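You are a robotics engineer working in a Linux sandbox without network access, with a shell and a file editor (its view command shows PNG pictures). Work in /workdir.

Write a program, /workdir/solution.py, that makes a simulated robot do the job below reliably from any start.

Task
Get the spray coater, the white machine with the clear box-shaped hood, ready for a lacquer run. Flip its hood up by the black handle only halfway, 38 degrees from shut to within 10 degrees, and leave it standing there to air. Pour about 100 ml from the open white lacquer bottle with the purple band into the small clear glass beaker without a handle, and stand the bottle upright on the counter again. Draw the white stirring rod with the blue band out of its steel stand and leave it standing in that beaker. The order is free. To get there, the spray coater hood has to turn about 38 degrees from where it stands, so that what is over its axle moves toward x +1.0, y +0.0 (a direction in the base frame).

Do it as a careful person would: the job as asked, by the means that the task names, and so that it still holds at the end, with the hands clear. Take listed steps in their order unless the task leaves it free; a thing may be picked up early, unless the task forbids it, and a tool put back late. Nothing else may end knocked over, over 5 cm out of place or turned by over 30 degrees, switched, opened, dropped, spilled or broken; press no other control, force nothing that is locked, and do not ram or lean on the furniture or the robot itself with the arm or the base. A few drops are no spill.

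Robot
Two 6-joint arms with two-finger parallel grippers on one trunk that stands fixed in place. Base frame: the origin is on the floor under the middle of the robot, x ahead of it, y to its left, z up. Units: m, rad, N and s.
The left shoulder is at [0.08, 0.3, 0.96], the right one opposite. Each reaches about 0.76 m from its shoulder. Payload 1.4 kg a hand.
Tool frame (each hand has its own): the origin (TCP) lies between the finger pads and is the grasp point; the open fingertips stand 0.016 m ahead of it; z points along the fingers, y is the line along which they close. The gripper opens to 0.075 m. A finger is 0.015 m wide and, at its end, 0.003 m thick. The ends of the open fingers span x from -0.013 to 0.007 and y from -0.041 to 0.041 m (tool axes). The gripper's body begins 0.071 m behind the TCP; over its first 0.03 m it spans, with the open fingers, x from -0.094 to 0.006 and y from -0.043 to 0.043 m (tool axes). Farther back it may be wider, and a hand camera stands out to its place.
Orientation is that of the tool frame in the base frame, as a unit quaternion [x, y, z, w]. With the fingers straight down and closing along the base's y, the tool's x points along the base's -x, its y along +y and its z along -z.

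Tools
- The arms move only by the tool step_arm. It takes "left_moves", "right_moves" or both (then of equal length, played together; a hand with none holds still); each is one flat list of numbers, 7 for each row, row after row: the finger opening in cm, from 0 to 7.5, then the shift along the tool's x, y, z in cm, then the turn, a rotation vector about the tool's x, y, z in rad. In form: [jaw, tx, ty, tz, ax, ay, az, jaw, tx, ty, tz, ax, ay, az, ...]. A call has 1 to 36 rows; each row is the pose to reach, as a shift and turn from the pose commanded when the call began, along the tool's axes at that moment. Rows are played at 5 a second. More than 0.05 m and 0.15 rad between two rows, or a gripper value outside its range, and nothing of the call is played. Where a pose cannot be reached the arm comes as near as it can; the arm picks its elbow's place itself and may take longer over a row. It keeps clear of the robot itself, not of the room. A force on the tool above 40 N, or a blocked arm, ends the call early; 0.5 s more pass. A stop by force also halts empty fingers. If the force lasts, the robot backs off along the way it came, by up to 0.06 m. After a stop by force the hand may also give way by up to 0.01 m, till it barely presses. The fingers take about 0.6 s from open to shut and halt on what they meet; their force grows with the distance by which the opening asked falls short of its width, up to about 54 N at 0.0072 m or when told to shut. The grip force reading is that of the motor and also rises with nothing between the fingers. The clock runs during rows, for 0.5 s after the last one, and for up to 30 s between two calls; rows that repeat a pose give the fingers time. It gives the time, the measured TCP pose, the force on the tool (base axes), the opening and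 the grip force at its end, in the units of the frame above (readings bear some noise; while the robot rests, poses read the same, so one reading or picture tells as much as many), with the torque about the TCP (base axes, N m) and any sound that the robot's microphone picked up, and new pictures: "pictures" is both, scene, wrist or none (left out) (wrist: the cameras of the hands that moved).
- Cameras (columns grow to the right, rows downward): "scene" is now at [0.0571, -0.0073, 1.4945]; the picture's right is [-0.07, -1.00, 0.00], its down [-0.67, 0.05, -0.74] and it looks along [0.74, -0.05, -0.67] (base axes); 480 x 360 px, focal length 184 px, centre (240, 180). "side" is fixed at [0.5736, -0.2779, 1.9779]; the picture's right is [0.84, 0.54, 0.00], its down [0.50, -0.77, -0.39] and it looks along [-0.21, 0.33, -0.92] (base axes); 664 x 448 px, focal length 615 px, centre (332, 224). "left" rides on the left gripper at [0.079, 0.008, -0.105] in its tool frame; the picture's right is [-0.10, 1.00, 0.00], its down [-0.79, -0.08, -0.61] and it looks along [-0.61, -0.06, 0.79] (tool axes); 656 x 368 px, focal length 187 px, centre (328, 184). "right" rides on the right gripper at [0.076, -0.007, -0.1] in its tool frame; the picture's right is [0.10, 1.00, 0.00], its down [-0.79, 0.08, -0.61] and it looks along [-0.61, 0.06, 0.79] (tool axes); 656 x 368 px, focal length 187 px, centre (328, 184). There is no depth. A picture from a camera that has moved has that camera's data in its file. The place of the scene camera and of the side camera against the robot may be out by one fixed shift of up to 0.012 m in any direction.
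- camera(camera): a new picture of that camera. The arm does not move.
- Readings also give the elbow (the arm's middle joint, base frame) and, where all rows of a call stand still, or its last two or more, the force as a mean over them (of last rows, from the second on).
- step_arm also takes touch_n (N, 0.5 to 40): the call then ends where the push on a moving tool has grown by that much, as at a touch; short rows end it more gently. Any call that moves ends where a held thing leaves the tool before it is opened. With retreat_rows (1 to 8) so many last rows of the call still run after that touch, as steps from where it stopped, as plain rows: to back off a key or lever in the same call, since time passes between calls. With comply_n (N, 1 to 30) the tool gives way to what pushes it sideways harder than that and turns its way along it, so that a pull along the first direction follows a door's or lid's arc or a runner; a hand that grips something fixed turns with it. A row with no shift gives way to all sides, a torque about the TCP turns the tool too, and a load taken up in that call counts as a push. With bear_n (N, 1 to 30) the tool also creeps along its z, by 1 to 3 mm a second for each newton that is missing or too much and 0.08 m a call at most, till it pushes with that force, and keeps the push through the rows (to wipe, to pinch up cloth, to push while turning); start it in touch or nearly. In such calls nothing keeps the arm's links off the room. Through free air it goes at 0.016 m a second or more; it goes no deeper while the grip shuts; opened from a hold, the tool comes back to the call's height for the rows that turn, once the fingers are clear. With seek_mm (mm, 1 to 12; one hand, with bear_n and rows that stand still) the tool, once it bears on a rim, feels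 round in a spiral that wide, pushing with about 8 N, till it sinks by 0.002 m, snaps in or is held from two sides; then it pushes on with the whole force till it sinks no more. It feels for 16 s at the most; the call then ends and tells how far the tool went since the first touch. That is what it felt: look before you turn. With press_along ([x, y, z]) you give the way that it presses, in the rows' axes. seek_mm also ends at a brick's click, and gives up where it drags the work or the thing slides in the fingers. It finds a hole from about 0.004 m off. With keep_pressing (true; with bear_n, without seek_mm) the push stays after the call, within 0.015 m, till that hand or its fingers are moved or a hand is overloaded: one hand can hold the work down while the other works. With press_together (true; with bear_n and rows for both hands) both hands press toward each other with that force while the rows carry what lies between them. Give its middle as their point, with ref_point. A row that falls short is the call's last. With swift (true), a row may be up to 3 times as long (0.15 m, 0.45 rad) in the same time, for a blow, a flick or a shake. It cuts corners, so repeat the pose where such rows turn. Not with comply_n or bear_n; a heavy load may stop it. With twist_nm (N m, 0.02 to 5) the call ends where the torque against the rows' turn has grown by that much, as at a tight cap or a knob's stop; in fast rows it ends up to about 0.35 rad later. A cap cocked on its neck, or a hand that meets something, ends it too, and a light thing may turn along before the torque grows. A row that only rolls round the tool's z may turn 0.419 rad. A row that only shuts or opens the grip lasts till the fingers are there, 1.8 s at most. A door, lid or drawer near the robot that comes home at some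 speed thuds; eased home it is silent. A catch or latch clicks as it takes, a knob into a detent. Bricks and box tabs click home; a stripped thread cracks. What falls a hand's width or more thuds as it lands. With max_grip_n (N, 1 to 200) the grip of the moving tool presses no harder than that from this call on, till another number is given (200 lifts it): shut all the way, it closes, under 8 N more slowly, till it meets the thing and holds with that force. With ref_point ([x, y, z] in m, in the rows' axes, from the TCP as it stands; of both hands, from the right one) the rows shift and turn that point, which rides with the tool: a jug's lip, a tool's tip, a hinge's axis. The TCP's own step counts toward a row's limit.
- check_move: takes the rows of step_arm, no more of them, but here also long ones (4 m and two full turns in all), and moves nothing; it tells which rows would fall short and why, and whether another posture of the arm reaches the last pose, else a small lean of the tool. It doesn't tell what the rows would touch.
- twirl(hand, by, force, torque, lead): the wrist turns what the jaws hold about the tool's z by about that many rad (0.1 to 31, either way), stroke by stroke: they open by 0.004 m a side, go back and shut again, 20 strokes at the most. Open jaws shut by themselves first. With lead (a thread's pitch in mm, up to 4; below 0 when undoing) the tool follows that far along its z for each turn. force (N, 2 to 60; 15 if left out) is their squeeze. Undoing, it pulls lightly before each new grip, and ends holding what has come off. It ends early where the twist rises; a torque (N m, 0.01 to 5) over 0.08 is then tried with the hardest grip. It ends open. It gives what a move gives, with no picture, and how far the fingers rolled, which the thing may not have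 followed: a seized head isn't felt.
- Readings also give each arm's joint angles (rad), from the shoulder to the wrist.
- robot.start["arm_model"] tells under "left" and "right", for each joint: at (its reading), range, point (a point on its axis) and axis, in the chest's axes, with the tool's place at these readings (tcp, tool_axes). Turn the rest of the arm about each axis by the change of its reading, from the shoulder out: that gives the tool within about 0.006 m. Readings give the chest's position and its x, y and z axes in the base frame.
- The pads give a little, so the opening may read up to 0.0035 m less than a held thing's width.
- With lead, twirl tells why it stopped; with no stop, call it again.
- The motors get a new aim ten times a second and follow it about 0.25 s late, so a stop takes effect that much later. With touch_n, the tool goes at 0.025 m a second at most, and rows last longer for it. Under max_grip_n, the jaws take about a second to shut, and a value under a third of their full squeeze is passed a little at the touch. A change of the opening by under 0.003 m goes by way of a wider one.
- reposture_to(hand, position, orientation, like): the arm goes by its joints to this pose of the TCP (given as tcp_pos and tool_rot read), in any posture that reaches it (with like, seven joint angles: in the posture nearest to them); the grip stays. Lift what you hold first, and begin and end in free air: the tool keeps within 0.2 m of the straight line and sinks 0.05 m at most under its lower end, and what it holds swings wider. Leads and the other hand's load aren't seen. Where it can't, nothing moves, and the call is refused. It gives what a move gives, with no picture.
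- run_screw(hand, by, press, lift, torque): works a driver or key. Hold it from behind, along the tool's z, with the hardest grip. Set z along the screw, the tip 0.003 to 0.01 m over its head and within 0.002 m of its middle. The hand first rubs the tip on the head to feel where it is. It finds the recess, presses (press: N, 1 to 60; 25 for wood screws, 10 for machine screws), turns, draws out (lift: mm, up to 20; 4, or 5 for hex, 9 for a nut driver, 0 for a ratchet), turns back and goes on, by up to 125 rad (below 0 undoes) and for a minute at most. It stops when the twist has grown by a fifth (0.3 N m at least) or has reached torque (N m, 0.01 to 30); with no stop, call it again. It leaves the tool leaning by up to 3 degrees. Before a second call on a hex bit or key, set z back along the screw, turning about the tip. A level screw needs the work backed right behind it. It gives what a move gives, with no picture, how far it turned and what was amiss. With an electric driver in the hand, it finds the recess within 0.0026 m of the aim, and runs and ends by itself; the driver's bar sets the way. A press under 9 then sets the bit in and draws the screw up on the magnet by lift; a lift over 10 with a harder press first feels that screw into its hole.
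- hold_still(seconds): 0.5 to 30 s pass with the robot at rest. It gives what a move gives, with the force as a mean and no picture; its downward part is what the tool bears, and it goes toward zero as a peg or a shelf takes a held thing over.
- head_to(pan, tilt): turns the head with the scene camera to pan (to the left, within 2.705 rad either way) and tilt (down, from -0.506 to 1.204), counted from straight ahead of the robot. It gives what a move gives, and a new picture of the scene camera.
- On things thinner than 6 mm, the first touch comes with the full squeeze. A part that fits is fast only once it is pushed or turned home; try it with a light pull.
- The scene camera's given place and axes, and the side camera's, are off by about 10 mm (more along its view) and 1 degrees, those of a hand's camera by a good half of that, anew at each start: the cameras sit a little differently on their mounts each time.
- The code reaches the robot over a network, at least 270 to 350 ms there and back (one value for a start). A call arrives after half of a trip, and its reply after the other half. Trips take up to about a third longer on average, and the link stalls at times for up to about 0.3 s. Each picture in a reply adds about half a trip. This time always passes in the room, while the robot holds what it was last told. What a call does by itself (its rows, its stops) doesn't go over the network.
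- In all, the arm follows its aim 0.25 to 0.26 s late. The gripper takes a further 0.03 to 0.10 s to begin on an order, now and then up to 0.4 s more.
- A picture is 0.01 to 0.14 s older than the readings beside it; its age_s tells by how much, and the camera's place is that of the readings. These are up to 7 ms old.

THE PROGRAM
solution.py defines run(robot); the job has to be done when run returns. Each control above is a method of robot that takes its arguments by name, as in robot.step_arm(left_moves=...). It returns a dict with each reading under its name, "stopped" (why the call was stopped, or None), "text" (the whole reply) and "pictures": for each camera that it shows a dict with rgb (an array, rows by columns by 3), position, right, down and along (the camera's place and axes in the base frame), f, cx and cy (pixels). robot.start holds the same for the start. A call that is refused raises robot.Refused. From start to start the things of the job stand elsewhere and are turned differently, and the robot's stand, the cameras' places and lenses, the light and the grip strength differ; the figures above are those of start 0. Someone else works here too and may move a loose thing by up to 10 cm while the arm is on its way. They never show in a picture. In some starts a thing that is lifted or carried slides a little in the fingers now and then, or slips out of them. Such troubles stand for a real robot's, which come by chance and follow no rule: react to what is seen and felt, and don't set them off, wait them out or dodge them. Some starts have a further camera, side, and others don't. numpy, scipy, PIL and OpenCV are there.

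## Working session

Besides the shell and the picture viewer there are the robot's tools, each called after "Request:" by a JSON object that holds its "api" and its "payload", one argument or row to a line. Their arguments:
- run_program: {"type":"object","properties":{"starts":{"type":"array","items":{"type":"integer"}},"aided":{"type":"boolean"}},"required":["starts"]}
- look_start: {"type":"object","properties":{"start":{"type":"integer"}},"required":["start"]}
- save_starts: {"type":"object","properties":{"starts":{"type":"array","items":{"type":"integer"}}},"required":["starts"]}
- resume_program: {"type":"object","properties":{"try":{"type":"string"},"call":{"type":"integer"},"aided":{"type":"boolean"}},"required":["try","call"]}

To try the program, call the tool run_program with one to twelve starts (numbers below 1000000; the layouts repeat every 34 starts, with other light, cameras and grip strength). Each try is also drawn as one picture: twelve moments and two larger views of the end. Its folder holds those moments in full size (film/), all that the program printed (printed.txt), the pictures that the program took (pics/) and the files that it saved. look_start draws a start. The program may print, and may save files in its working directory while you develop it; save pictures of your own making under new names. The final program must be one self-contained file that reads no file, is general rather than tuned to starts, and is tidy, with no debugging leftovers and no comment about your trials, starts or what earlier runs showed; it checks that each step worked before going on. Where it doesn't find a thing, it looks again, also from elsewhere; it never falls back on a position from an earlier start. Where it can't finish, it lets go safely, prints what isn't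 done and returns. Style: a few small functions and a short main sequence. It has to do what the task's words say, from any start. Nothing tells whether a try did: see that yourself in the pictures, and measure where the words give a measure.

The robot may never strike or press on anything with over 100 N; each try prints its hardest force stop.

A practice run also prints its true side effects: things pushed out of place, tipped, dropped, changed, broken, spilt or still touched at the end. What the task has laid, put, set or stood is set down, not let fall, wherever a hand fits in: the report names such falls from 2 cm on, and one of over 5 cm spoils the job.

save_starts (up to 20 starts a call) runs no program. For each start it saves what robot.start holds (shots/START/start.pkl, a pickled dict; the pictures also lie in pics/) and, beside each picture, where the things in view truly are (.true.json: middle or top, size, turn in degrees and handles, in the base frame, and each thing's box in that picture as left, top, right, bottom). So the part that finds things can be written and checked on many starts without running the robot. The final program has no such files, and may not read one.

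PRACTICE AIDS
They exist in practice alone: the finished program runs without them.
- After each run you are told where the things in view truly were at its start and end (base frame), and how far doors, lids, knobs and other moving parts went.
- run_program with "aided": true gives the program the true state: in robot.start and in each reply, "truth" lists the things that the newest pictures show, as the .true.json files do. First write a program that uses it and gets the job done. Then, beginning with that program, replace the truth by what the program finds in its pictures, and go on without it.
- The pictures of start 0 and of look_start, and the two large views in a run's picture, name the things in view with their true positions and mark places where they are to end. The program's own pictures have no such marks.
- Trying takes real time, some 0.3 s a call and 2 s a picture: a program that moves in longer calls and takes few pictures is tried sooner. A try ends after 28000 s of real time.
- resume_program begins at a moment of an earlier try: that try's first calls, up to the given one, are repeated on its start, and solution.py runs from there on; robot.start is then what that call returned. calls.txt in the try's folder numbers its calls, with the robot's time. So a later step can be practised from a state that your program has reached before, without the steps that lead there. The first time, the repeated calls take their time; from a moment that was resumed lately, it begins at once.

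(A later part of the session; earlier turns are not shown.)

```bash
cd /workdir/dev; cat s/e_hand.py
```

```text
class Trouble(Exception):
    """A step did not go as planned."""


class Blocked(Trouble):
    """The arm could not follow its aim."""


class Hand:
    """One arm. It is given poses in the room; its camera tells how its readings differ from those."""

    def __init__(self, bench, side):
        self.bench, self.robot, self.side = bench, bench.robot, side
        self.arm, self.sign = Arm(self.robot.start, side), 1 if side == "left" else -1
        self.shift, self.twist, self.doubt = np.zeros(3), np.eye(3), 8
        self.jaw, self.grip = OPEN, None
        self.read(self.robot.start)
        self.aim = self.p, self.R
        view = View(self.robot.start["pictures"][side])
        view.p, view.R = self.R.T @ (view.p - self.p), self.R.T @ view.R
        self.camera = view.p + search(partial(finger_score, view), np.zeros(3), [0.02] * 3, 0.002)[1], view.R

    def read(self, reply):
        self.p = np.array(reply[f"{self.side}_tcp_pos"])
        self.R = Rotation.from_quat(reply[f"{self.side}_tool_rot"]).as_matrix()
        self.opening = reply[f"{self.side}_opening"]

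    @property
    def pose(self):
        return self.p + self.shift, self.twist @ self.R

    @property
    def lag(self):
        """How far the soft arm is commanded beyond where it is."""
        return self.aim[0] - self.p, self.aim[1] @ self.R.T

    def play(self, aims, **options):
        for first in range(0, len(aims), 36):
            part, (p, R) = aims[first:first + 36], self.aim
            rows = [float(v) for q, S in part for v in (100 * self.jaw, *100 * (q - p) @ R, *rotvec(R.T @ S))]
            try:
                reply = self.robot.step_arm(**{f"{self.side}_moves": rows}, **options)
            except self.robot.Refused as refusal:
                raise Trouble(refusal) from None
            self.read(reply)
            self.aim = part[-1]
            trace(self, reply)  #DEV
            if reply["stopped"]:
                self.aim = self.p, self.R
            if self.grip and self.opening < self.grip.jaw / 2:
                name, self.grip = self.grip.name, None
                raise Trouble(f"the {name} slipped out of the fingers")
            if reply["stopped"]:
                raise (Blocked if "blocked" in reply["stopped"] else Trouble)(reply["stopped"])
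            if short := re.search(r"as far as the arm can: rows? (\d+)", reply["text"]):
                self.aim = part[int(short[1]) - 1]
                raise Trouble(f"the {self.side} arm fell short")
        return reply

    def move(self, *way, pace=0.02, loose=False):
        """Through these poses at pace (m a row). Unless loose, the arm's present lag is made up for."""
        lag, sag = (np.zeros(3), np.eye(3)) if loose else self.lag
        aims = [(p - self.shift + lag, sag @ self.twist.T @ R) for p, R in way]
        self.play(between([self.aim] + aims, pace, 3.3 * pace))

    def nudge(self, start, end):
        """Moves the aim by the small step between these poses, which the joints follow more evenly than a move."""
        self.play([(self.aim[0] + end[0] - start[0], end[1] @ start[1].T @ self.aim[1])])

    def set_jaw(self, jaw, force=200):
        self.jaw = jaw
        self.play([self.aim] * 3, max_grip_n=force)

    def margins(self, way, grip=None, jaw=None, skip=()):
        """For each pose, the room (m) that is left to things or, counted alike, to the joints' ends."""
        p, R = map(np.array, zip(*way))
        half = np.r_[FINGER_BALLS + (0, (grip.jaw if jaw is None else jaw) / 2, 0, 0), BODY_BALLS]
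        balls = np.r_[half, half * (1, -1, 1, 1)]
        if grip:
            shape, skip = LOAD_BALLS[grip.name], (*skip, grip.name)
            balls = np.r_[balls, np.c_[grip.foot + shape[:, :1] * grip.axis, shape[:, 1]]]
        points = p[:, None] + balls[:, :3] @ R.transpose(0, 2, 1)
        found = distances(self.bench.places, self.bench.hood, points)
        gaps = np.min([d - balls[:, 3] for name, d in found.items() if name not in skip], (0, 2))
        return np.minimum(gaps, self.arm.solve(p - self.shift, self.twist.T @ R)[1])

    def travel(self, goal):
        """To the goal: straight, or drawn back and raised where things are in the way."""
        ways = [[self.pose, goal]]
        for x, z in product((1, 0.42, 0.36, 0.3), (0, 1.1, 1.17, 1.25)):
            via = [(np.array([min(p[0], x), p[1], max(p[2], z)]), R) for p, R in ways[0]]
            ways += [[self.pose, *through, goal] for through in (via, via[:1], via[1:])]
        here = self.margins([self.pose], self.grip, self.jaw)
        way, = best([[way] for way in ways],
                    lambda way: self.margins(between(way, 0.02, 0.15), self.grip, self.jaw) - np.minimum(here - 0.005, 0), "move")
        self.move(*way[1:], pace=0.02 if self.grip else 0.04, loose=not self.grip)

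    def park(self):
        """Out of the head's view of the counter."""
        x, pitch = (0.34, self.grip.pitch) if self.grip else (0.25, 45)
        goal = np.array([x, 0.41 * self.sign, 1.08]), tool(0, pitch)
        if np.linalg.norm(self.pose[0] - goal[0]) > 0.05:
            self.travel(goal)
            self.shift = np.zeros(3)
            if not self.grip and np.linalg.norm(self.lag[0]) > 0.012:
                self.aim = self.p, self.R

    def picture(self):
        """A picture at rest, with its camera in the tool's frame."""
        view = View(self.play([self.aim], pictures="wrist")["pictures"][self.side])
        view.p, view.R = self.camera
        return view

    def look(self, settle=True):
        """A picture with its camera in the room. To settle is to correct the hand's pose by it."""
        view = self.picture()
        if self.grip and self.grip.name == "bottle":
            self.check_grip(view)
        if settle:
            view.R = self.pose[1] @ self.camera[1]
            self.twist, self.doubt = view.level(self.doubt) @ self.twist, 4
        p, R = self.pose
        view.p, view.R = p + R @ self.camera[0], R @ self.camera[1]
        if settle:
            self.shift = self.shift + self.bench.register(view)
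        note("look", self.side, "shift", 1000 * self.shift, "twist", np.degrees(rotvec(self.twist)))  #DEV
        return view

    def check_grip(self, view):
        """Follows the bottle where it slides or turns between the fingers."""
        grip = self.grip
        height = -grip.foot @ grip.axis

        def placed(fits):
            axis = -np.sin(10 * fits[:, 2:]) * Z - np.cos(10 * fits[:, 2:]) * X
            return fits[:, :1] * X + fits[:, 1:2] * Z - height * axis, axis

        guess = np.r_[(grip.foot + height * grip.axis)[::2], np.radians(grip.pitch) / 10]
        score, fit = search(lambda fits: held_bottle_score(view, *placed(fits)), guess, (0.024, 0.014, 0.024), 0.002)
        note("held", round(float(score), 2), 1000 * placed(fit[None])[0][0], np.degrees(10 * fit[2]).round(1))  #DEV
        if score > 0.38:
            grip.foot, grip.pitch = placed(fit[None])[0][0], np.degrees(10 * fit[2])

    def let_go(self, jaw, away=0.075):
        """Takes the strain off the arm, opens and draws back."""
        p, R = self.pose
        self.move((p, R), pace=0.01, loose=True)
        self.grip = None
        self.set_jaw(jaw)
        self.move(backed((p, R), 0.01), backed((p, R), away), pace=0.012, loose=True)


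class Bench:
    """The robot's hands, and where it has seen the things."""

    def __init__(self, robot):
        self.robot, self.places, self.hood, self.level, self.tried = robot, {}, 0, 0, set()
        self.hands = [Hand(self, side) for side in ("left", "right")]

    def head_views(self):
        for pan, tilt in ((0, 0.8), (0.35, 0.9), (-0.35, 0.9)):
            view = View(self.robot.head_to(pan=pan, tilt=tilt)["pictures"]["scene"])
            view.level()
            yield view

    def find_coater(self):
        for view in self.head_views():
            _, place = search(partial(coater_score, view), np.array([0.65, 0, COUNTER]), (0.2, 0.45, 0), 0.005)
            score, place = search(partial(coater_score, view), place, (0.04, 0.02, 0.04), 0.004)
            if score > 0.4:
                self.places["coater"] = np.r_[place[:2], COUNTER]
                return
        raise Trouble("the spray coater could not be found")

    def register(self, view):
        """Shifts the view's camera so that it sees the coater at its place, and returns the shift."""
        score, place = search(partial(coater_score, view), self.places["coater"], [0.045] * 3, 0.003)
        note("coater", round(float(score), 2))  #DEV
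        shift = (self.places["coater"] - place) * (score > 0.3)
        view.p = view.p + shift
        return shift

    def views(self):
        for view in self.head_views():
            self.register(view)
            yield view
        for hand in self.hands:
            if not hand.grip:
                hand.travel((np.array([0.3, 0.15 * hand.sign, 1.16]), tool(-15 * hand.sign, 50)))
            view = hand.look()
            hand.park()
            yield view

    def believes(self, name, place, strength):
        """A faint match counts only where the thing was expected."""
        expected = name in self.places and np.linalg.norm(place - self.places[name]) < 0.012
        return strength > (0.75 if expected else 1)

    def spot(self, view, names):
        """Seeks these things all over the counter and returns those that it saw."""
        seen = set()
        if "hood" in names:
            score, (angle,) = search(partial(hood_score, view, self.places["coater"]), np.array([38.0]), [42], 0.25)
            note("spot hood", round(float(score), 2), angle.round(1))  #DEV
            if score > 0.5:
                self.hood = angle
                seen.add("hood")
        for name in names & set(FROM_ABOVE):
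            model, least = FROM_ABOVE[name]
            middle = self.places["coater"] * (1, 0, 1) - 0.08 * X
            score, place = search(partial(model, view), middle, (0.13, 0.45, 0), 0.004)
            note("spot", name, round(float(score), 2), 1000 * place)  #DEV
            if self.believes(name, place, score / least):
                self.places[name] = place
                seen.add(name)
        if "rod" in seen:
            self.places["stand"] = self.places["rod"]
        return seen

    def find(self, name, view, spans=(0.11, 0.11, 0.018), sights=FROM_CLOSE):
        """Corrects a thing's place by a hand's view."""
        (model, least), expected = sights[name], self.places[name]
        score, place = search(partial(model, view), expected, spans, 0.003)
        note("find", name, round(float(score), 2), 1000 * (place - expected))  #DEV
        if not self.believes(name, place, score / least):
            raise Trouble(f"the {name} is no longer where it was")
        self.places[name] = place
        if np.linalg.norm((place - expected)[:2]) > 0.035:
            raise Trouble(f"the {name} has been moved")

    def survey(self, *needed):
        """Looks for all things, with the hands out of the way, and from elsewhere too for the needed ones."""
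        for hand in self.hands:
            hand.park()
        missing = {"hood", *FROM_ABOVE} - {hand.grip.name for hand in self.hands if hand.grip}
        for view in self.views():
            missing -= self.spot(view, missing)
            if not missing & set(needed):
                return
        raise Trouble(f"the {' and the '.join(missing & set(needed))} could not be found")

    def handle(self, angle):
        return self.places["coater"] + HINGE + turn(Y, angle) @ (HANDLE - HINGE)
```

```bash
cd /workdir/dev; cat s/f_steps.py; cat devlog.py build.sh
```

```text
def unfold(bench):
    """Lifts the hands from beside the counter and looks over it."""
    for hand in bench.hands:
        hand.move((np.array([0.26, hand.p[1], 1.0]), tool(0, 85)), pace=0.04, loose=True)
    bench.find_coater()
    bench.survey()


def hood_pose(hand, angle, shut, raised, roll):
    """A hand on the near half of the handle. Its azimuth and pitch change with the angle, so as to stay in reach."""
    azimuth, pitch = shut + np.subtract(raised, shut) * angle / HOOD_ANGLE
    return hand.bench.handle(angle) + 0.018 * hand.sign * Y, turn(Y, pitch) @ tool(azimuth * hand.sign, 0, roll)


def hood_margins(hand, *posture):
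    way = [hood_pose(hand, angle, *posture) for angle in np.linspace(hand.bench.hood, HOOD_ANGLE + 2, 5)]
    return hand.margins([backed(way[0], distance) for distance in (0.11, 0.07, 0.03)] + way, jaw=0.035, skip=["hood"])


def swing_hood(hand, *posture):
    """Turns the hood in strokes. Each ends with the hand just bearing it, and the readings then tell its angle."""
    bench, hinge = hand.bench, hand.bench.places["coater"] + HINGE

    def bearing():
        x, _, z = hand.pose[0] - hinge
        return np.degrees(np.arctan2(z, -x))

    def aims(angles, push):
        p, R = map(np.array, zip(*[hood_pose(hand, angle, *posture) for angle in angles]))
        return list(zip(*hand.arm.strain(p - hand.shift, hand.twist.T @ R, push * unit(np.cross(Y, p - hinge)))))

    hand.shift = hood_pose(hand, bench.hood, *posture)[0] - hand.p
    zero, drag = bearing() - bench.hood, HOOD_DRAG
    for _ in range(7):
        stroke = np.clip(HOOD_ANGLE + 1 - bench.hood, -13.5, 13.5)
        angles = bench.hood + stroke * np.array([0, 0.25, 0.5, 0.75, 1, 1, 1, 1])
        way = aims(angles, HOOD_WEIGHT + np.sign(stroke) * drag) + aims(angles[-1:], HOOD_WEIGHT)
        with suppress(Blocked):  # the soft arm may fall far behind its aim; the next stroke goes on from there
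            hand.play(between([hand.aim] + way, 0.012, 0.04))
        bench.hood = bearing() - zero
        note("hood", bench.hood.round(1), "aim", angles[-1].round(1), "drag", drag)  #DEV
        if abs(HOOD_ANGLE - bench.hood) < 3 or hand.opening < 0.005:
            return
        drag += 1.5 * (np.sign(stroke) * (angles[-1] - bench.hood) > 2)


def raise_hood(bench):
    """raise the hood halfway"""
    bench.survey("hood")
    if abs(bench.hood - HOOD_ANGLE) < 5:
        return
    if bottle_in_the_way(bench):
        pour_lacquer(bench)
    shut, raised = product((0, 12), (0, 12, 24)), product((-25, -12), (-10, -18))
    hand, *posture = best(product(bench.hands, shut, raised, (90, -90)), hood_margins, "reach the handle")
    hand.jaw, grasp = 0.035, hood_pose(hand, bench.hood, *posture)
    hand.travel(backed(grasp, 0.11))
    for distance in (0.055, 0.004):
        hand.look()
        hand.move(backed(grasp, distance), pace=0.012)
    try:
        hand.set_jaw(0, force=35)
        if not 0.005 < hand.opening < 0.02:
            raise Trouble("the fingers missed the handle")
        swing_hood(hand, *posture)
    finally:
        hand.set_jaw(0.032)
        p, R = hand.pose
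        away = unit(R[:, 2] * (-1, -1, 0)) + 0.15 * Z
        hand.move((p + 0.004 * Z, R), (p + 0.004 * Z + 0.08 * away, R), pace=0.007, loose=True)
    bench.survey("hood")
    if abs(bench.hood - HOOD_ANGLE) > 5:
        raise Trouble(f"the hood stands at {bench.hood:.0f} degrees")


def pour_pose(bench, grip, tilt, azimuth, side):
    """The bottle tips sideways from the hand, and its lip comes over the beaker as it does."""
    toward, tilts = azimuth + 82 * side, (0, 30, 45, 60, 72, 88)
    along = np.interp(tilt, tilts, (-0.1, -0.06, -0.03, -0.015, -0.012, -0.012))
    above = np.interp(tilt, tilts, (0.14, 0.12, 0.105, 0.085, 0.071, 0.065))
    lip = bench.places["beaker"] + along * heading(toward) + (BEAKER_H + above) * Z
    lean = turn(heading(toward + 90), tilt)
    return grip.pose(lip - lean @ (BOTTLE_H * Z + NECK_R * heading(toward)), azimuth, lean)


def reach_margins(hand, grip, place, azimuth, rise=0.06):
    """For the way in to a standing thing, and up with it."""
    grasp = grip.pose(place, azimuth)
    way = [backed(grasp, d) for d in (0.13, 0.09, 0.05, 0.02, 0)] + [grip.pose(place + rise * Z, azimuth)]
    return np.r_[hand.margins(way, jaw=OPEN, skip=[grip.name]), 0.005 if (grip.name, hand, azimuth) in hand.bench.tried else 1]


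def take(hand, grip, azimuth, jaw, stops, lift=0.0):
    """Closes in on a standing thing, looking at it from each stop, and grips it."""
    def grasp():
        return grip.pose(hand.bench.places[grip.name] + lift * Z, azimuth)

    hand.bench.tried.add((grip.name, hand, azimuth))
    hand.jaw = jaw
    hand.travel(backed(grasp(), stops[0]))
    for stop in (*stops[1:], 0):
        hand.bench.find(grip.name, hand.look())
        hand.move(backed(grasp(), stop), pace=0.012)
    hand.set_jaw(0)
    if abs(hand.opening - grip.jaw) > 0.006:
        hand.let_go(jaw)
        raise Trouble(f"the fingers missed the {grip.name}")
    hand.grip = grip


def pour_margins(hand, grip, *posture):
    return hand.margins([pour_pose(hand.bench, grip, tilt, *posture) for tilt in (0, 30, 45, 60, 75, 90)], grip)


def pour_posture(hand, grip, purpose=None):
    return best(product([hand], [grip], range(-72, 73, 8), (1, -1)), pour_margins, purpose)[2:]


def pour(bench, hand):
    """Tips the bottle a little at a time while the hand's camera watches the lacquer rise."""
    def pose(tilt):
        return pour_pose(bench, hand.grip, tilt, *posture)

    posture, tilt, rise = pour_posture(hand, hand.grip, "pour"), 0, 0
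    hand.travel(pose(0))
    try:
        for tilt in (0, 30, 45, 58):
            hand.move(pose(tilt))
        view = hand.look()
        bench.find("beaker", view)
        bench.level = lacquer_level(view, bench.places["beaker"])
        while bench.level + rise / 2 < LEVEL - 0.0005:
            step = 2.2 if not bench.level else 0.8 * (rise < 0.0018)
            tilt += step
            if tilt > 100:
                raise Trouble("the bottle is empty")
            if not bench.level or np.linalg.norm((pose(tilt)[0] - hand.pose[0])[:2]) > 0.009:
                hand.move(pose(tilt), pace=0.012)
            elif step:
                hand.nudge(pose(tilt - step), pose(tilt))
            view = hand.look(settle=False)
            if not lacquer_level(view, bench.places["beaker"]):  # lacquer bends the light that shows its bottom
                bench.find("beaker", view, (0.009, 0.009, 0))
            rise = lacquer_level(view, bench.places["beaker"]) - bench.level
            note("tilt", round(tilt, 1), "level", round(1000 * (bench.level + rise), 1))  #DEV
            if rise < -0.008:
                raise Trouble("the lacquer in the beaker is no longer seen")
            bench.level += rise
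    finally:
        for back in (65, 45, 30, 0):
            if back < tilt and hand.grip:
                hand.move(pose(back), pace=0.03)


def clear_of_hood(bench, place):
    """The nearest place where the rising hood passes a bottle."""
    x, y, _ = place - bench.places["coater"]
    return place - max(x + 0.065, 0) * (abs(y) < 0.21 and bench.hood < 25) * X


def bottle_in_the_way(bench):
    place = bench.places.get("bottle")
    return place is not None and (place - clear_of_hood(bench, place))[0] > 0.015


def put_bottle(bench, hand, azimuth):
    """Stands the bottle where it stood, or as near to it as there is room."""
    def has_room(place):
        return min(*reach_margins(hand, grip, place, azimuth), *hand.margins([grip.pose(place + 0.03 * Z, azimuth)], grip)) > 0

    grip = hand.grip
    places = [clear_of_hood(bench, bench.places["bottle"] + aside * Y) for aside in (0, -0.05, 0.05, -0.1, 0.1)]
    place = bench.places["bottle"] = next(filter(has_room, places), places[0])
    hand.travel(grip.pose(place + 0.04 * Z, azimuth))
    hand.look(settle=False)
    for height in (0.025, 0.012):
        hand.move(grip.pose(place + height * Z, azimuth), pace=0.01)
    hand.move(grip.pose(place - 0.004 * Z, azimuth), pace=0.006, loose=True)
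    hand.let_go(OPEN)


def pour_lacquer(bench):
    """pour 100 ml of lacquer into the beaker and stand the bottle upright again"""
    bench.survey("bottle", "beaker")
    if bench.level > LEVEL - 0.005:
        return

    def reaching(hand, grip, azimuth):
        return reach_margins(hand, grip, bench.places["bottle"], azimuth)

    def margins(hand, grip, azimuth):
        liking = 0.1 if grip is grips[0] else 0.008
        return np.r_[reaching(hand, grip, azimuth), pour_margins(hand, grip, *pour_posture(hand, grip)), liking]

    grips = Grip("bottle", 0.08, 20, 2 * BOTTLE_R), Grip("bottle", 0.105, 9, 2 * BOTTLE_R)
    plans = [best(product([hand], [grip], range(-70, 71, 10)), reaching) for hand in bench.hands for grip in grips]
    hand, grip, azimuth = best(plans, margins, "take the bottle and pour")
    take(hand, grip, azimuth, OPEN, (0.13, 0.06))
    errors = hand.shift, hand.twist
    try:
        for _ in range(2):
            hand.move(grip.pose(bench.places["bottle"] + 0.055 * Z, azimuth), pace=0.012)
        hand.look(settle=False)
        persist(pour, bench, hand)
    finally:
        if hand.grip:
            hand.shift, hand.twist = errors
            persist(put_bottle, bench, hand, azimuth)
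    bench.survey("bottle")


def dip_rod(bench, hand):
    """Looks at the beaker, lowers the rod into it with a lean toward the hand, and lets go."""
    grip = hand.grip

    def dipping(azimuth, lean):
        way = (0, 0.125), (0.0002, 0.08), (0.0007, 0.025), (0.0008, 0.002)
        return [grip.pose(bench.places["beaker"] + along * lean * heading(azimuth) + height * Z, azimuth,
                          turn(heading(azimuth + 90), -lean)) for along, height in way]

    def watching(azimuth, back, height):
        return grip.pose(bench.places["beaker"] - back * heading(azimuth) + height * Z, azimuth)

    def margins(azimuth, lean, *lookout):
        room = np.r_[hand.margins([watching(azimuth, *lookout)], grip), hand.margins(dipping(azimuth, lean), jaw=0.03, skip=["rod"])]
        return room - 0.0005 * (lean - 12) - 0.1 * (lookout[1] - 0.05)

    options = [(azimuth, lean, *lookout) for azimuth, lean, lookout in
               product(range(-60, 61, 15), (12, 22), ((0.1, 0.05), (0.13, 0.05), (0.19, 0.125)))]
    azimuth, lean, *lookout = best(options, margins, "put the rod into the beaker")
    hand.travel(watching(azimuth, *lookout))
    view = hand.look()  #DEV
    bench.find("beaker", view, sights=FROM_ABOVE)  #DEV
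    note("LEVEL", round(1000 * lacquer_level(view, bench.places["beaker"]), 1))  #DEV
    #FINAL bench.find("beaker", hand.look(), sights=FROM_ABOVE)
    hand.travel(dipping(azimuth, lean)[0])
    for pose in dipping(azimuth, lean):
        hand.move(pose, pace=0.012)
    hand.let_go(0.03, away=0.11)
    bench.places["rod"] = bench.places["beaker"] - 0.075 * heading(azimuth)


def lay_rod(bench, hand):
    """Lays the rod on a free part of the counter."""
    def laying(x, y, azimuth):
        foot = bench.places["coater"] + (x, y, 0)
        return [hand.grip.pose(foot + height * Z, azimuth, turn(heading(azimuth + 90), lean))
                for height, lean in ((0.12, 60), (0.06, 75), (0.014, 78))]

    options = product((-0.17, -0.12), np.arange(-0.25, 0.3, 0.05), range(-90, 91, 30))
    way = laying(*best(options, lambda *option: hand.margins(laying(*option), hand.grip), "lay the rod down"))
    hand.travel(way[0])
    hand.move(*way, pace=0.01)
    hand.let_go(0.03)


def stand_rod(bench):
    """stand the stirring rod in the beaker"""
    bench.survey("rod", "beaker")
    grip = Grip("rod", 0.14, 38, 2 * ROD_R)
    hand, azimuth = best(product(bench.hands, range(-60, 61, 15)), lambda hand, azimuth: reach_margins(hand, grip, bench.places["rod"], azimuth, 0.11), "reach the rod")
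    take(hand, grip, azimuth, 0.045, (0.13, 0.07), 0.008)
    foot = hand.pose[0] + hand.pose[1] @ grip.foot
    for height in (0.02, 0.05, 0.1):
        hand.move(grip.pose(foot + height * Z, azimuth), pace=0.01)
    try:
        persist(dip_rod, bench, hand)
    finally:
        if hand.grip:
            persist(lay_rod, bench, hand)
    beaker = bench.places["beaker"]
    score, top = search(partial(leaning_rod_score, hand.look(), beaker), beaker + 0.18 * Z, (0.09, 0.09, 0.021), 0.003)
    note("leaning", round(float(score), 2), 1000 * (top - beaker))  #DEV
    if score < 0.5:
        raise Trouble("the rod does not stand in the beaker")


def persist(step, bench, *others):
    """Tries a step up to four times, with a new look at the counter in between."""
    for _ in range(3):
        try:
            return step(bench, *others)
        except Trouble as trouble:
            print(f"Trying again, as {trouble}.")
            note("TROUBLE", trouble)  #DEV
            if others and not others[0].grip:
                raise
            bench.survey()
    return step(bench, *others)


def attempt(step, bench):
    try:
        persist(step, bench)
    except Trouble as trouble:
        print(f"Not done: {step.__doc__}, as {trouble}.")


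def run(robot):
    robot = Logged(robot)  #DEV
    bench = Bench(robot)
    try:
        unfold(bench)
    except Trouble as trouble:
        print(f"Nothing is done, as {trouble}.")
        return
    for step in (raise_hood, pour_lacquer, stand_rod, raise_hood):
        attempt(step, bench)
    robot.dump()  #DEV


import pickle, sys, time, traceback
np.set_printoptions(precision=1, suppress=True, linewidth=200)
NOTES, LOG = [], []
def where():
    f = sys._getframe(2); names = []
    while f and f.f_code.co_name != 'run':
        if f.f_code.co_name not in ('play', 'call', '<lambda>'): names.append(f.f_code.co_name)
        f = f.f_back
    return '/'.join(names[::-1])
def note(*a): NOTES.append('      ' + ' '.join(str(x) for x in a))
def trace(h, r):
    NOTES.append('%3d t%.0f %s %s p%s lag%s sag%s op%.1f %s' % (len(LOG), r['t'], where(), h.side[0], (1000 * h.p).round().astype(int), (1000 * h.lag[0]).round().astype(int), np.degrees(rotvec(h.lag[1])), 1000 * h.opening,
        (r['stopped'] or '') + ''.join(l for l in r['text'].split('\n') if 'as far as' in l or 'sound' in l or 'heard' in l)))
class Logged:
    def __init__(s, robot):
        s.robot = robot; s.start = robot.start; s.Refused = robot.Refused; LOG.append(('start', robot.start)); s.t0 = time.process_time()
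    def __getattr__(s, n):
        def call(**k):
            try: r = getattr(s.robot, n)(**k)
            except Exception: s.dump(); raise
            LOG.append((where(), r)); return r
        return call
    def dump(s):
        pickle.dump(LOG, open('log.pkl', 'wb')); open('notes.txt', 'w').write('\n'.join(NOTES) + '\ncpu %.0f\n' % (time.process_time() - s.t0))
#!/bin/bash
cd /workdir/dev
if [ "$1" = final ]; then cat s/*.py | grep -v '#DEV' | sed 's/#FINAL //' > ../solution.py; else cat s/*.py devlog.py > ../solution.py; fi
python3 -m py_compile ../solution.py && wc -l ../solution.py
```

```bash
cd /workdir/dev; cat ns.py; for s in 285949 400803 591884 33675 520115 278821; do echo == $s; python3 ns.py 021_start$s | grep -E "LEVEL|tilt|TROUBLE" | cut -c1-300; done
```

```text
import sys,re
# compact summary of the notes of runs
for run in sys.argv[1:]:
    print('==',run); out=[]; lv=[]
    for l in open(f'../runs/{run}/notes.txt'):
        l=l.rstrip()
        m=re.match(r'\s*(\d+) t\d+ (\S+)',l)
        if m:
            last=m[1]
            if 'stopped' in l or 'heard' in l or 'as far' in l: out.append('!'+last+' '+m[2][-30:]+l[l.index(' op'):][:60])
            continue
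        w=l.split()
        if not w: continue
        if w[0]=='tilt': lv.append(f'{w[1]}:{w[3]}'); continue
        if w[0]=='LEVEL': out.append('LV '+' '.join([x for x in lv if not x.endswith(':0')])+' => '+w[1]); lv=[]
        elif w[0] in('hood','leaning','TROUBLE','cpu'): out.append(last+':'+' '.join(w)[:60])
        elif w[0]=='plan' and w[1]!='move': out.append(' '.join(w))
        elif w[0]=='find' and (float(w[2])<.5 or max(abs(float(x)) for x in re.findall(r'-?\d+\.\d*',l)[1:])>8): out.append(last+':'+' '.join(w[1:]))
    print(' | '.join(out))
== 285949
== 400803
== 591884
== 33675
== 520115
plan reach the handle ['left', (0, 24), (-25, -18), 90] room 58 | 15:hood 11.5 aim 13.2 drag 6 | 16:hood 24.2 aim 25.0 drag 6.0 | 17:hood 36.9 aim 37.7 drag 6.0 | plan take the bottle and pour ['right', 20, 20] room 21 | 24:bottle 0.84 [ -8. -10.5 1.1] | plan pour ['right', np.float64(20.16042818263
== 278821
```

```bash
cd /workdir/runs/021_start520115; ls; grep -n -B14 -A22 TROUBLE notes.txt | cut -c1-220
```

```text
calls.txt
film
film.png
log.pkl
notes.txt
pics
printed.txt
solution.py
57- 26 t77 attempt/persist/pour_lacquer/take/look/picture r p[ 426 -128 1017] lag[3 2 4] sag[ 0.6 -0.4 -0.1] op75.1 
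58-      coater 0.25
59-      look right shift [-15.5 -25.7 -23.4] twist [-4.3  4.6  0.8]
60-      find bottle 0.73 [-0.2 -1.1  2.1]
61- 27 t81 attempt/persist/pour_lacquer/take/move r p[ 483 -105 1008] lag[3 1 2] sag[ 0.4 -0.4  0.2] op75.1 
62- 28 t83 attempt/persist/pour_lacquer/take/set_jaw r p[ 483 -105 1008] lag[3 1 2] sag[ 0.4 -0.3  0.1] op70.8 
63- 29 t85 attempt/persist/pour_lacquer/move r p[ 474 -110 1012] lag[12  5 52] sag[ 3.8 -7.5  0.1] op70.8 
64- 30 t87 attempt/persist/pour_lacquer/move r p[ 486 -103 1055] lag[ 9  2 58] sag[ 4.4 -9.1 -0.2] op70.8 
65- 31 t88 attempt/persist/pour_lacquer/look/picture r p[ 486 -103 1055] lag[ 9  2 58] sag[ 4.4 -9.1 -0.2] op70.8 
66-      held 0.71 [76.7  0.  27.8] 20.2
67-      look right shift [-15.5 -25.7 -23.4] twist [-4.3  4.6  0.8]
68-      plan pour ['right', np.float64(20.160428182636632), 64, -1] room 20
69-      plan move [] room 34
70- 32 t95 attempt/persist/pour_lacquer/persist/pour/travel/move r p[ 398   72 1036] lag[16 14 74] sag[ 10.1 -11.3   1.1] op70.1 stopped in row 23 (right hand): the arm was blocked; the commanded pose is now the measured
71:      TROUBLE stopped in row 23 (right hand): the arm was blocked; the commanded pose is now the measured one
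72-      plan move [] room 44
73- 33 t102 attempt/persist/pour_lacquer/persist/survey/park/travel/move r p[ 355 -379 1067] lag[ 1 -5 36] sag[-7.6 -0.5  0.7] op69.5 
74-      coater 0.67
75-      spot hood 0.9 37.3
76-      spot rod 0.7 [479.  298.5 900. ]
77-      spot beaker 0.78 [496.5  22.5 900. ]
78-      plan pour ['right', np.float64(20.160428182636632), 64, -1] room 20
79-      plan move [] room 34
80- 35 t111 attempt/persist/pour_lacquer/persist/pour/travel/move r p[ 388   51 1060] lag[2 1 5] sag[-0.2  0.1  0.3] op67.8 
81- 36 t112 attempt/persist/pour_lacquer/persist/pour/move r p[ 393   60 1030] lag[-3 -1  4] sag[ 0.4 -0.1  0.2] op67.8 
82- 37 t114 attempt/persist/pour_lacquer/persist/pour/move r p[ 379   62 1031] lag[-3 -1  2] sag[-0.3  1.4  0.7] op67.8 
83- 38 t116 attempt/persist/pour_lacquer/persist/pour/move r p[ 390   60 1039] lag[-6 -3 -3] sag[-1.1  2.5  0.9] op67.8 
84- 39 t118 attempt/persist/pour_lacquer/persist/pour/move r p[ 389   60 1038] lag[-8 -5 -4] sag[-1.1  2.9  1.3] op67.8 
85- 40 t119 attempt/persist/pour_lacquer/persist/pour/look/picture r p[ 390   60 1038] lag[-8 -5 -4] sag[-1.1  2.9  1.3] op67.8 
86-      held 0.52 [88.3  0.  19.9] 22.5
87-      coater 0.26
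88-      look right shift [0. 0. 0.] twist [-3.2  2.9  0.9]
89-      find beaker 0.64 [ 9.  10.7 19.3]
90- 41 t123 attempt/persist/pour_lacquer/persist/pour/move r p[ 413   78 1066] lag[-12  -2 -10] sag[-1.8  3.9  1.5] op67.8 
91- 42 t124 attempt/persist/pour_lacquer/persist/pour/look/picture r p[ 413   78 1066] lag[-12  -2 -10] sag[-1.8  3.9  1.5] op67.8 
92-      held 0.52 [88.4  0.  21.3] 23.9
93-      look right shift [0. 0. 0.] twist [-3.2  2.9  0.9]
```

```bash
cd /workdir/dev; for s in 285949 400803 591884 33675 520115 278821; do python3 ns.py 021_start$s | grep -oE "LV [^|]*|TROUBLE[^|]*|![^|]*"; echo; done; sed -n 93,200p ../runs/021_start520115/notes.txt | cut -c1-200
```

```text
!15 /persist/raise_hood/swing_hood op9.5 stopped in row 24 (left hand): the arm was blocked (h 
LV 80.0:8.0 80.0:11.5 80.0:13.0 80.8:16.5 80.8:18.0 81.6:20.5 81.6:22.0 82.4:25.0 82.4:26.0 83.2:31.5 => 31.5 

LV 77.8:7.0 77.8:10.5 77.8:13.0 77.8:14.5 78.6:17.5 78.6:18.0 79.4:20.5 79.4:23.0 79.4:24.5 80.2:27.0 80.2:28.5 81.0:31.0 => 28.5 

LV 77.8:5.0 77.8:6.5 78.6:9.0 78.6:11.0 78.6:12.5 79.4:14.5 79.4:15.0 80.2:20.0 80.2:22.0 80.2:24.5 80.2:26.0 81.0:26.5 81.8:29.5 => 30.5 

LV 80.0:12.0 80.0:16.0 80.0:19.0 80.0:20.5 80.8:22.5 80.8:24.0 81.6:26.5 81.6:26.5 82.4:30.5 => 30.0 

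!32 cquer/persist/pour/travel/move op70.1 stopped in row 23 (right hand): the arm was blocked; 
TROUBLE stopped in row 23 (right hand): the arm was blocked; 
LV 77.8:5.0 77.8:8.5 77.8:10.5 77.8:11.5 78.6:14.0 78.6:15.0 79.4:17.0 79.4:18.5 80.2:21.0 80.2:20.5 81.0:24.0 81.0:25.0 81.8:28.0 81.8:29.5 82.6:31.5 => 33.0 

LV 77.8:5.5 77.8:9.5 77.8:11.0 78.6:13.5 78.6:14.5 79.4:17.5 79.4:19.0 80.2:20.5 81.0:23.5 81.0:25.0 81.8:27.5 81.8:29.5 81.8:29.5 82.6:32.0 => 32.5 

      look right shift [0. 0. 0.] twist [-3.2  2.9  0.9]
      find beaker 0.57 [-4.3  0.4  0. ]
      tilt 60.2 level 0
 43 t125 attempt/persist/pour_lacquer/persist/pour/move r p[ 405   83 1061] lag[-12  -4 -10] sag[-1.4  4.4  2. ] op67.8 
 44 t126 attempt/persist/pour_lacquer/persist/pour/look/picture r p[ 405   83 1061] lag[-12  -4 -10] sag[-1.4  4.4  2. ] op67.8 
      held 0.54 [88.7  0.  21.2] 23.9
      look right shift [0. 0. 0.] twist [-3.2  2.9  0.9]
      find beaker 0.64 [0.4 0.2 0. ]
      tilt 62.4 level 0
 45 t128 attempt/persist/pour_lacquer/persist/pour/move r p[ 403   84 1060] lag[-10  -5  -8] sag[-1.3  3.9  1.5] op67.8 
 46 t129 attempt/persist/pour_lacquer/persist/pour/look/picture r p[ 403   84 1060] lag[-10  -5  -8] sag[-1.3  3.9  1.5] op67.8 
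      held 0.53 [88.6  0.  21.1] 23.8
      look right shift [0. 0. 0.] twist [-3.2  2.9  0.9]
      find beaker 0.67 [ 0.2 -2.1  0. ]
      tilt 64.6 level 0
 47 t131 attempt/persist/pour_lacquer/persist/pour/move r p[ 404   83 1066] lag[-11  -7 -12] sag[-1.8  4.1  1.3] op67.8 
 48 t132 attempt/persist/pour_lacquer/persist/pour/look/picture r p[ 404   83 1066] lag[-11  -7 -12] sag[-1.8  4.1  1.3] op67.8 
      held 0.5 [88.1  0.  21.3] 24.1
      look right shift [0. 0. 0.] twist [-3.2  2.9  0.9]
      find beaker 0.66 [ 0.4 -1.3  0. ]
      tilt 66.8 level 0
 49 t134 attempt/persist/pour_lacquer/persist/pour/move r p[ 404   80 1064] lag[-11  -8 -13] sag[-1.8  4.4  1.7] op67.8 
 50 t135 attempt/persist/pour_lacquer/persist/pour/look/picture r p[ 404   80 1064] lag[-11  -8 -12] sag[-1.8  4.4  1.7] op67.8 
      held 0.49 [88.2  0.  21.4] 24.2
      look right shift [0. 0. 0.] twist [-3.2  2.9  0.9]
      find beaker 0.72 [-0.9 -0.9  0. ]
      tilt 69.0 level 0
 51 t136 attempt/persist/pour_lacquer/persist/pour/move r p[ 402   78 1065] lag[-11  -7 -12] sag[-1.7  4.3  1.3] op67.8 
 52 t137 attempt/persist/pour_lacquer/persist/pour/look/picture r p[ 402   78 1064] lag[-11  -7 -12] sag[-1.7  4.4  1.5] op67.8 
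      held 0.49 [88.2  0.  21.2] 24.0
      look right shift [0. 0. 0.] twist [-3.2  2.9  0.9]
      find beaker 0.72 [-0.   0.2  0. ]
      tilt 71.2 level 0
 53 t139 attempt/persist/pour_lacquer/persist/pour/move r p[ 403   79 1069] lag[-12  -7 -13] sag[-1.9  4.7  1.4] op67.8 
 54 t140 attempt/persist/pour_lacquer/persist/pour/look/picture r p[ 403   79 1069] lag[-12  -7 -13] sag[-1.9  4.7  1.4] op67.8 
      held 0.47 [88.9  0.  21. ] 23.7
      look right shift [0. 0. 0.] twist [-3.2  2.9  0.9]
      find beaker 0.68 [-0.4 -0.6  0. ]
      tilt 73.4 level 0
 55 t141 attempt/persist/pour_lacquer/persist/pour/move r p[ 401   79 1070] lag[-11  -8 -13] sag[-1.9  4.6  1.3] op67.8 
 56 t142 attempt/persist/pour_lacquer/persist/pour/look/picture r p[ 401   79 1070] lag[-11  -8 -13] sag[-1.9  4.6  1.3] op67.8 
      held 0.5 [88.3  0.  21.3] 23.9
      look right shift [0. 0. 0.] twist [-3.2  2.9  0.9]
      find beaker 0.69 [-0.4  0.   0. ]
      tilt 75.6 level 0
 57 t144 attempt/persist/pour_lacquer/persist/pour/move r p[ 400   79 1072] lag[-11  -8 -12] sag[-1.8  3.9  1.6] op67.8 
 58 t145 attempt/persist/pour_lacquer/persist/pour/look/picture r p[ 400   79 1072] lag[-11  -8 -12] sag[-1.8  3.9  1.6] op67.8 
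      held 0.48 [88.3  0.  21.2] 23.8
      look right shift [0. 0. 0.] twist [-3.2  2.9  0.9]
      tilt 77.8 level 5.0
 59 t146 attempt/persist/pour_lacquer/persist/pour/look/picture r p[ 400   78 1072] lag[-11  -8 -12] sag[-1.8  3.9  1.6] op67.8 
      held 0.48 [88.3  0.  21.2] 23.9
      look right shift [0. 0. 0.] twist [-3.2  2.9  0.9]
      tilt 77.8 level 8.5
 60 t148 attempt/persist/pour_lacquer/persist/pour/look/picture r p[ 400   78 1072] lag[-11  -8 -12] sag[-1.8  3.9  1.6] op67.8 
      held 0.49 [88.3  0.  21.2] 23.8
      look right shift [0. 0. 0.] twist [-3.2  2.9  0.9]
      tilt 77.8 level 10.5
 61 t149 attempt/persist/pour_lacquer/persist/pour/look/picture r p[ 400   78 1072] lag[-11  -8 -12] sag[-1.8  3.9  1.6] op67.8 
      held 0.49 [88.3  0.  21.2] 23.8
      look right shift [0. 0. 0.] twist [-3.2  2.9  0.9]
      tilt 77.8 level 11.5
 62 t151 attempt/persist/pour_lacquer/persist/pour/nudge r p[ 400   78 1074] lag[-11  -8 -13] sag[-2.3  3.9  1.6] op67.8 
 63 t152 attempt/persist/pour_lacquer/persist/pour/look/picture r p[ 400   78 1074] lag[-11  -7 -13] sag[-2.3  3.9  1.6] op67.8 
      held 0.48 [88.3  0.  19.2] 21.8
      look right shift [0. 0. 0.] twist [-3.2  2.9  0.9]
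      tilt 78.6 level 14.0
 64 t153 attempt/persist/pour_lacquer/persist/pour/look/picture r p[ 400   78 1074] lag[-11  -7 -13] sag[-2.3  3.9  1.6] op67.8 
      held 0.46 [88.3  0.  19.2] 21.8
      look right shift [0. 0. 0.] twist [-3.2  2.9  0.9]
      tilt 78.6 level 15.0
 65 t155 attempt/persist/pour_lacquer/persist/pour/nudge r p[ 400   78 1075] lag[-11  -7 -13] sag[-2.2  4.3  1.5] op67.8 
 66 t156 attempt/persist/pour_lacquer/persist/pour/look/picture r p[ 400   78 1075] lag[-11  -7 -13] sag[-2.2  4.3  1.5] op67.8 
      held 0.47 [88.6  0.  20. ] 23.0
      look right shift [0. 0. 0.] twist [-3.2  2.9  0.9]
      tilt 79.4 level 17.0
 67 t157 attempt/persist/pour_lacquer/persist/pour/look/picture r p[ 400   78 1075] lag[-11  -7 -13] sag[-2.2  4.3  1.5] op67.8 
      held 0.47 [87.9  0.  19.3] 21.6
      look right shift [0. 0. 0.] twist [-3.2  2.9  0.9]
      tilt 79.4 level 18.5
 68 t158 attempt/persist/pour_lacquer/persist/pour/nudge r p[ 399   78 1078] lag[-10  -7 -14] sag[-2.2  4.4  1.2] op67.8 
 69 t160 attempt/persist/pour_lacquer/persist/pour/look/picture r p[ 399   78 1078] lag[-10  -7 -14] sag[-2.3  4.5  1.3] op67.8 
      held 0.49 [88.3  0.  21.7] 24.3
      look right shift [0. 0. 0.] twist [-3.2  2.9  0.9]
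      tilt 80.2 level 21.0
 70 t161 attempt/persist/pour_lacquer/persist/pour/look/picture r p[ 399   78 1078] lag[-10  -7 -14] sag[-2.2  4.4  1.2] op67.8 
      held 0.48 [88.3  0.  21.3] 23.9
      look right shift [0. 0. 0.] twist [-3.2  2.9  0.9]
      tilt 80.2 level 20.5
 71 t162 attempt/persist/pour_lacquer/persist/pour/nudge r p[ 398   78 1081] lag[-10  -8 -16] sag[-2.8  4.4  1. ] op67.8 
 72 t163 attempt/persist/pour_lacquer/persist/pour/look/picture r p[ 398   78 1081] lag[-10  -7 -16] sag[-2.8  4.2  1.2] op67.8 
      held 0.49 [88.3  0.  21.3] 23.9
      look right shift [0. 0. 0.] twist [-3.2  2.9  0.9]
      tilt 81.0 level 24.0
 73 t165 attempt/persist/pour_lacquer/persist/pour/look/picture r p[ 398   78 1081] lag[-10  -7 -16] sag[-2.8  4.2  1.2] op67.8 
      held 0.49 [88.3  0.  21.1] 23.8
      look right shift [0. 0. 0.] twist [-3.2  2.9  0.9]
      tilt 81.0 level 25.0
 74 t166 attempt/persist/pour_lacquer/persist/pour/nudge r p[ 399   78 1082] lag[-11  -7 -16] sag[-2.6  4.6  1.3] op67.8 
 75 t167 attempt/persist/pour_lacquer/persist/pour/look/picture r p[ 399   78 1082] lag[-11  -7 -16] sag[-2.6  4.6  1.3] op67.8 
      held 0.48 [88.3  0.  21.4] 24.1
      look right shift [0. 0. 0.] twist [-3.2  2.9  0.9]
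      tilt 81.8 level 28.0
 76 t168 attempt/persist/pour_lacquer/persist/pour/look/picture r p[ 399   78 1082] lag[-11  -7 -16] sag[-2.6  4.6  1.3] op67.8 
      held 0.48 [88.4  0.  21.4] 24.0
      look right shift [0. 0. 0.] twist [-3.2  2.9  0.9]
      tilt 81.8 level 29.5
 77 t170 attempt/persist/pour_lacquer/persist/pour/nudge r p[ 398   77 1084] lag[-10  -6 -17] sag[-2.8  4.5  0.9] op67.8 
```

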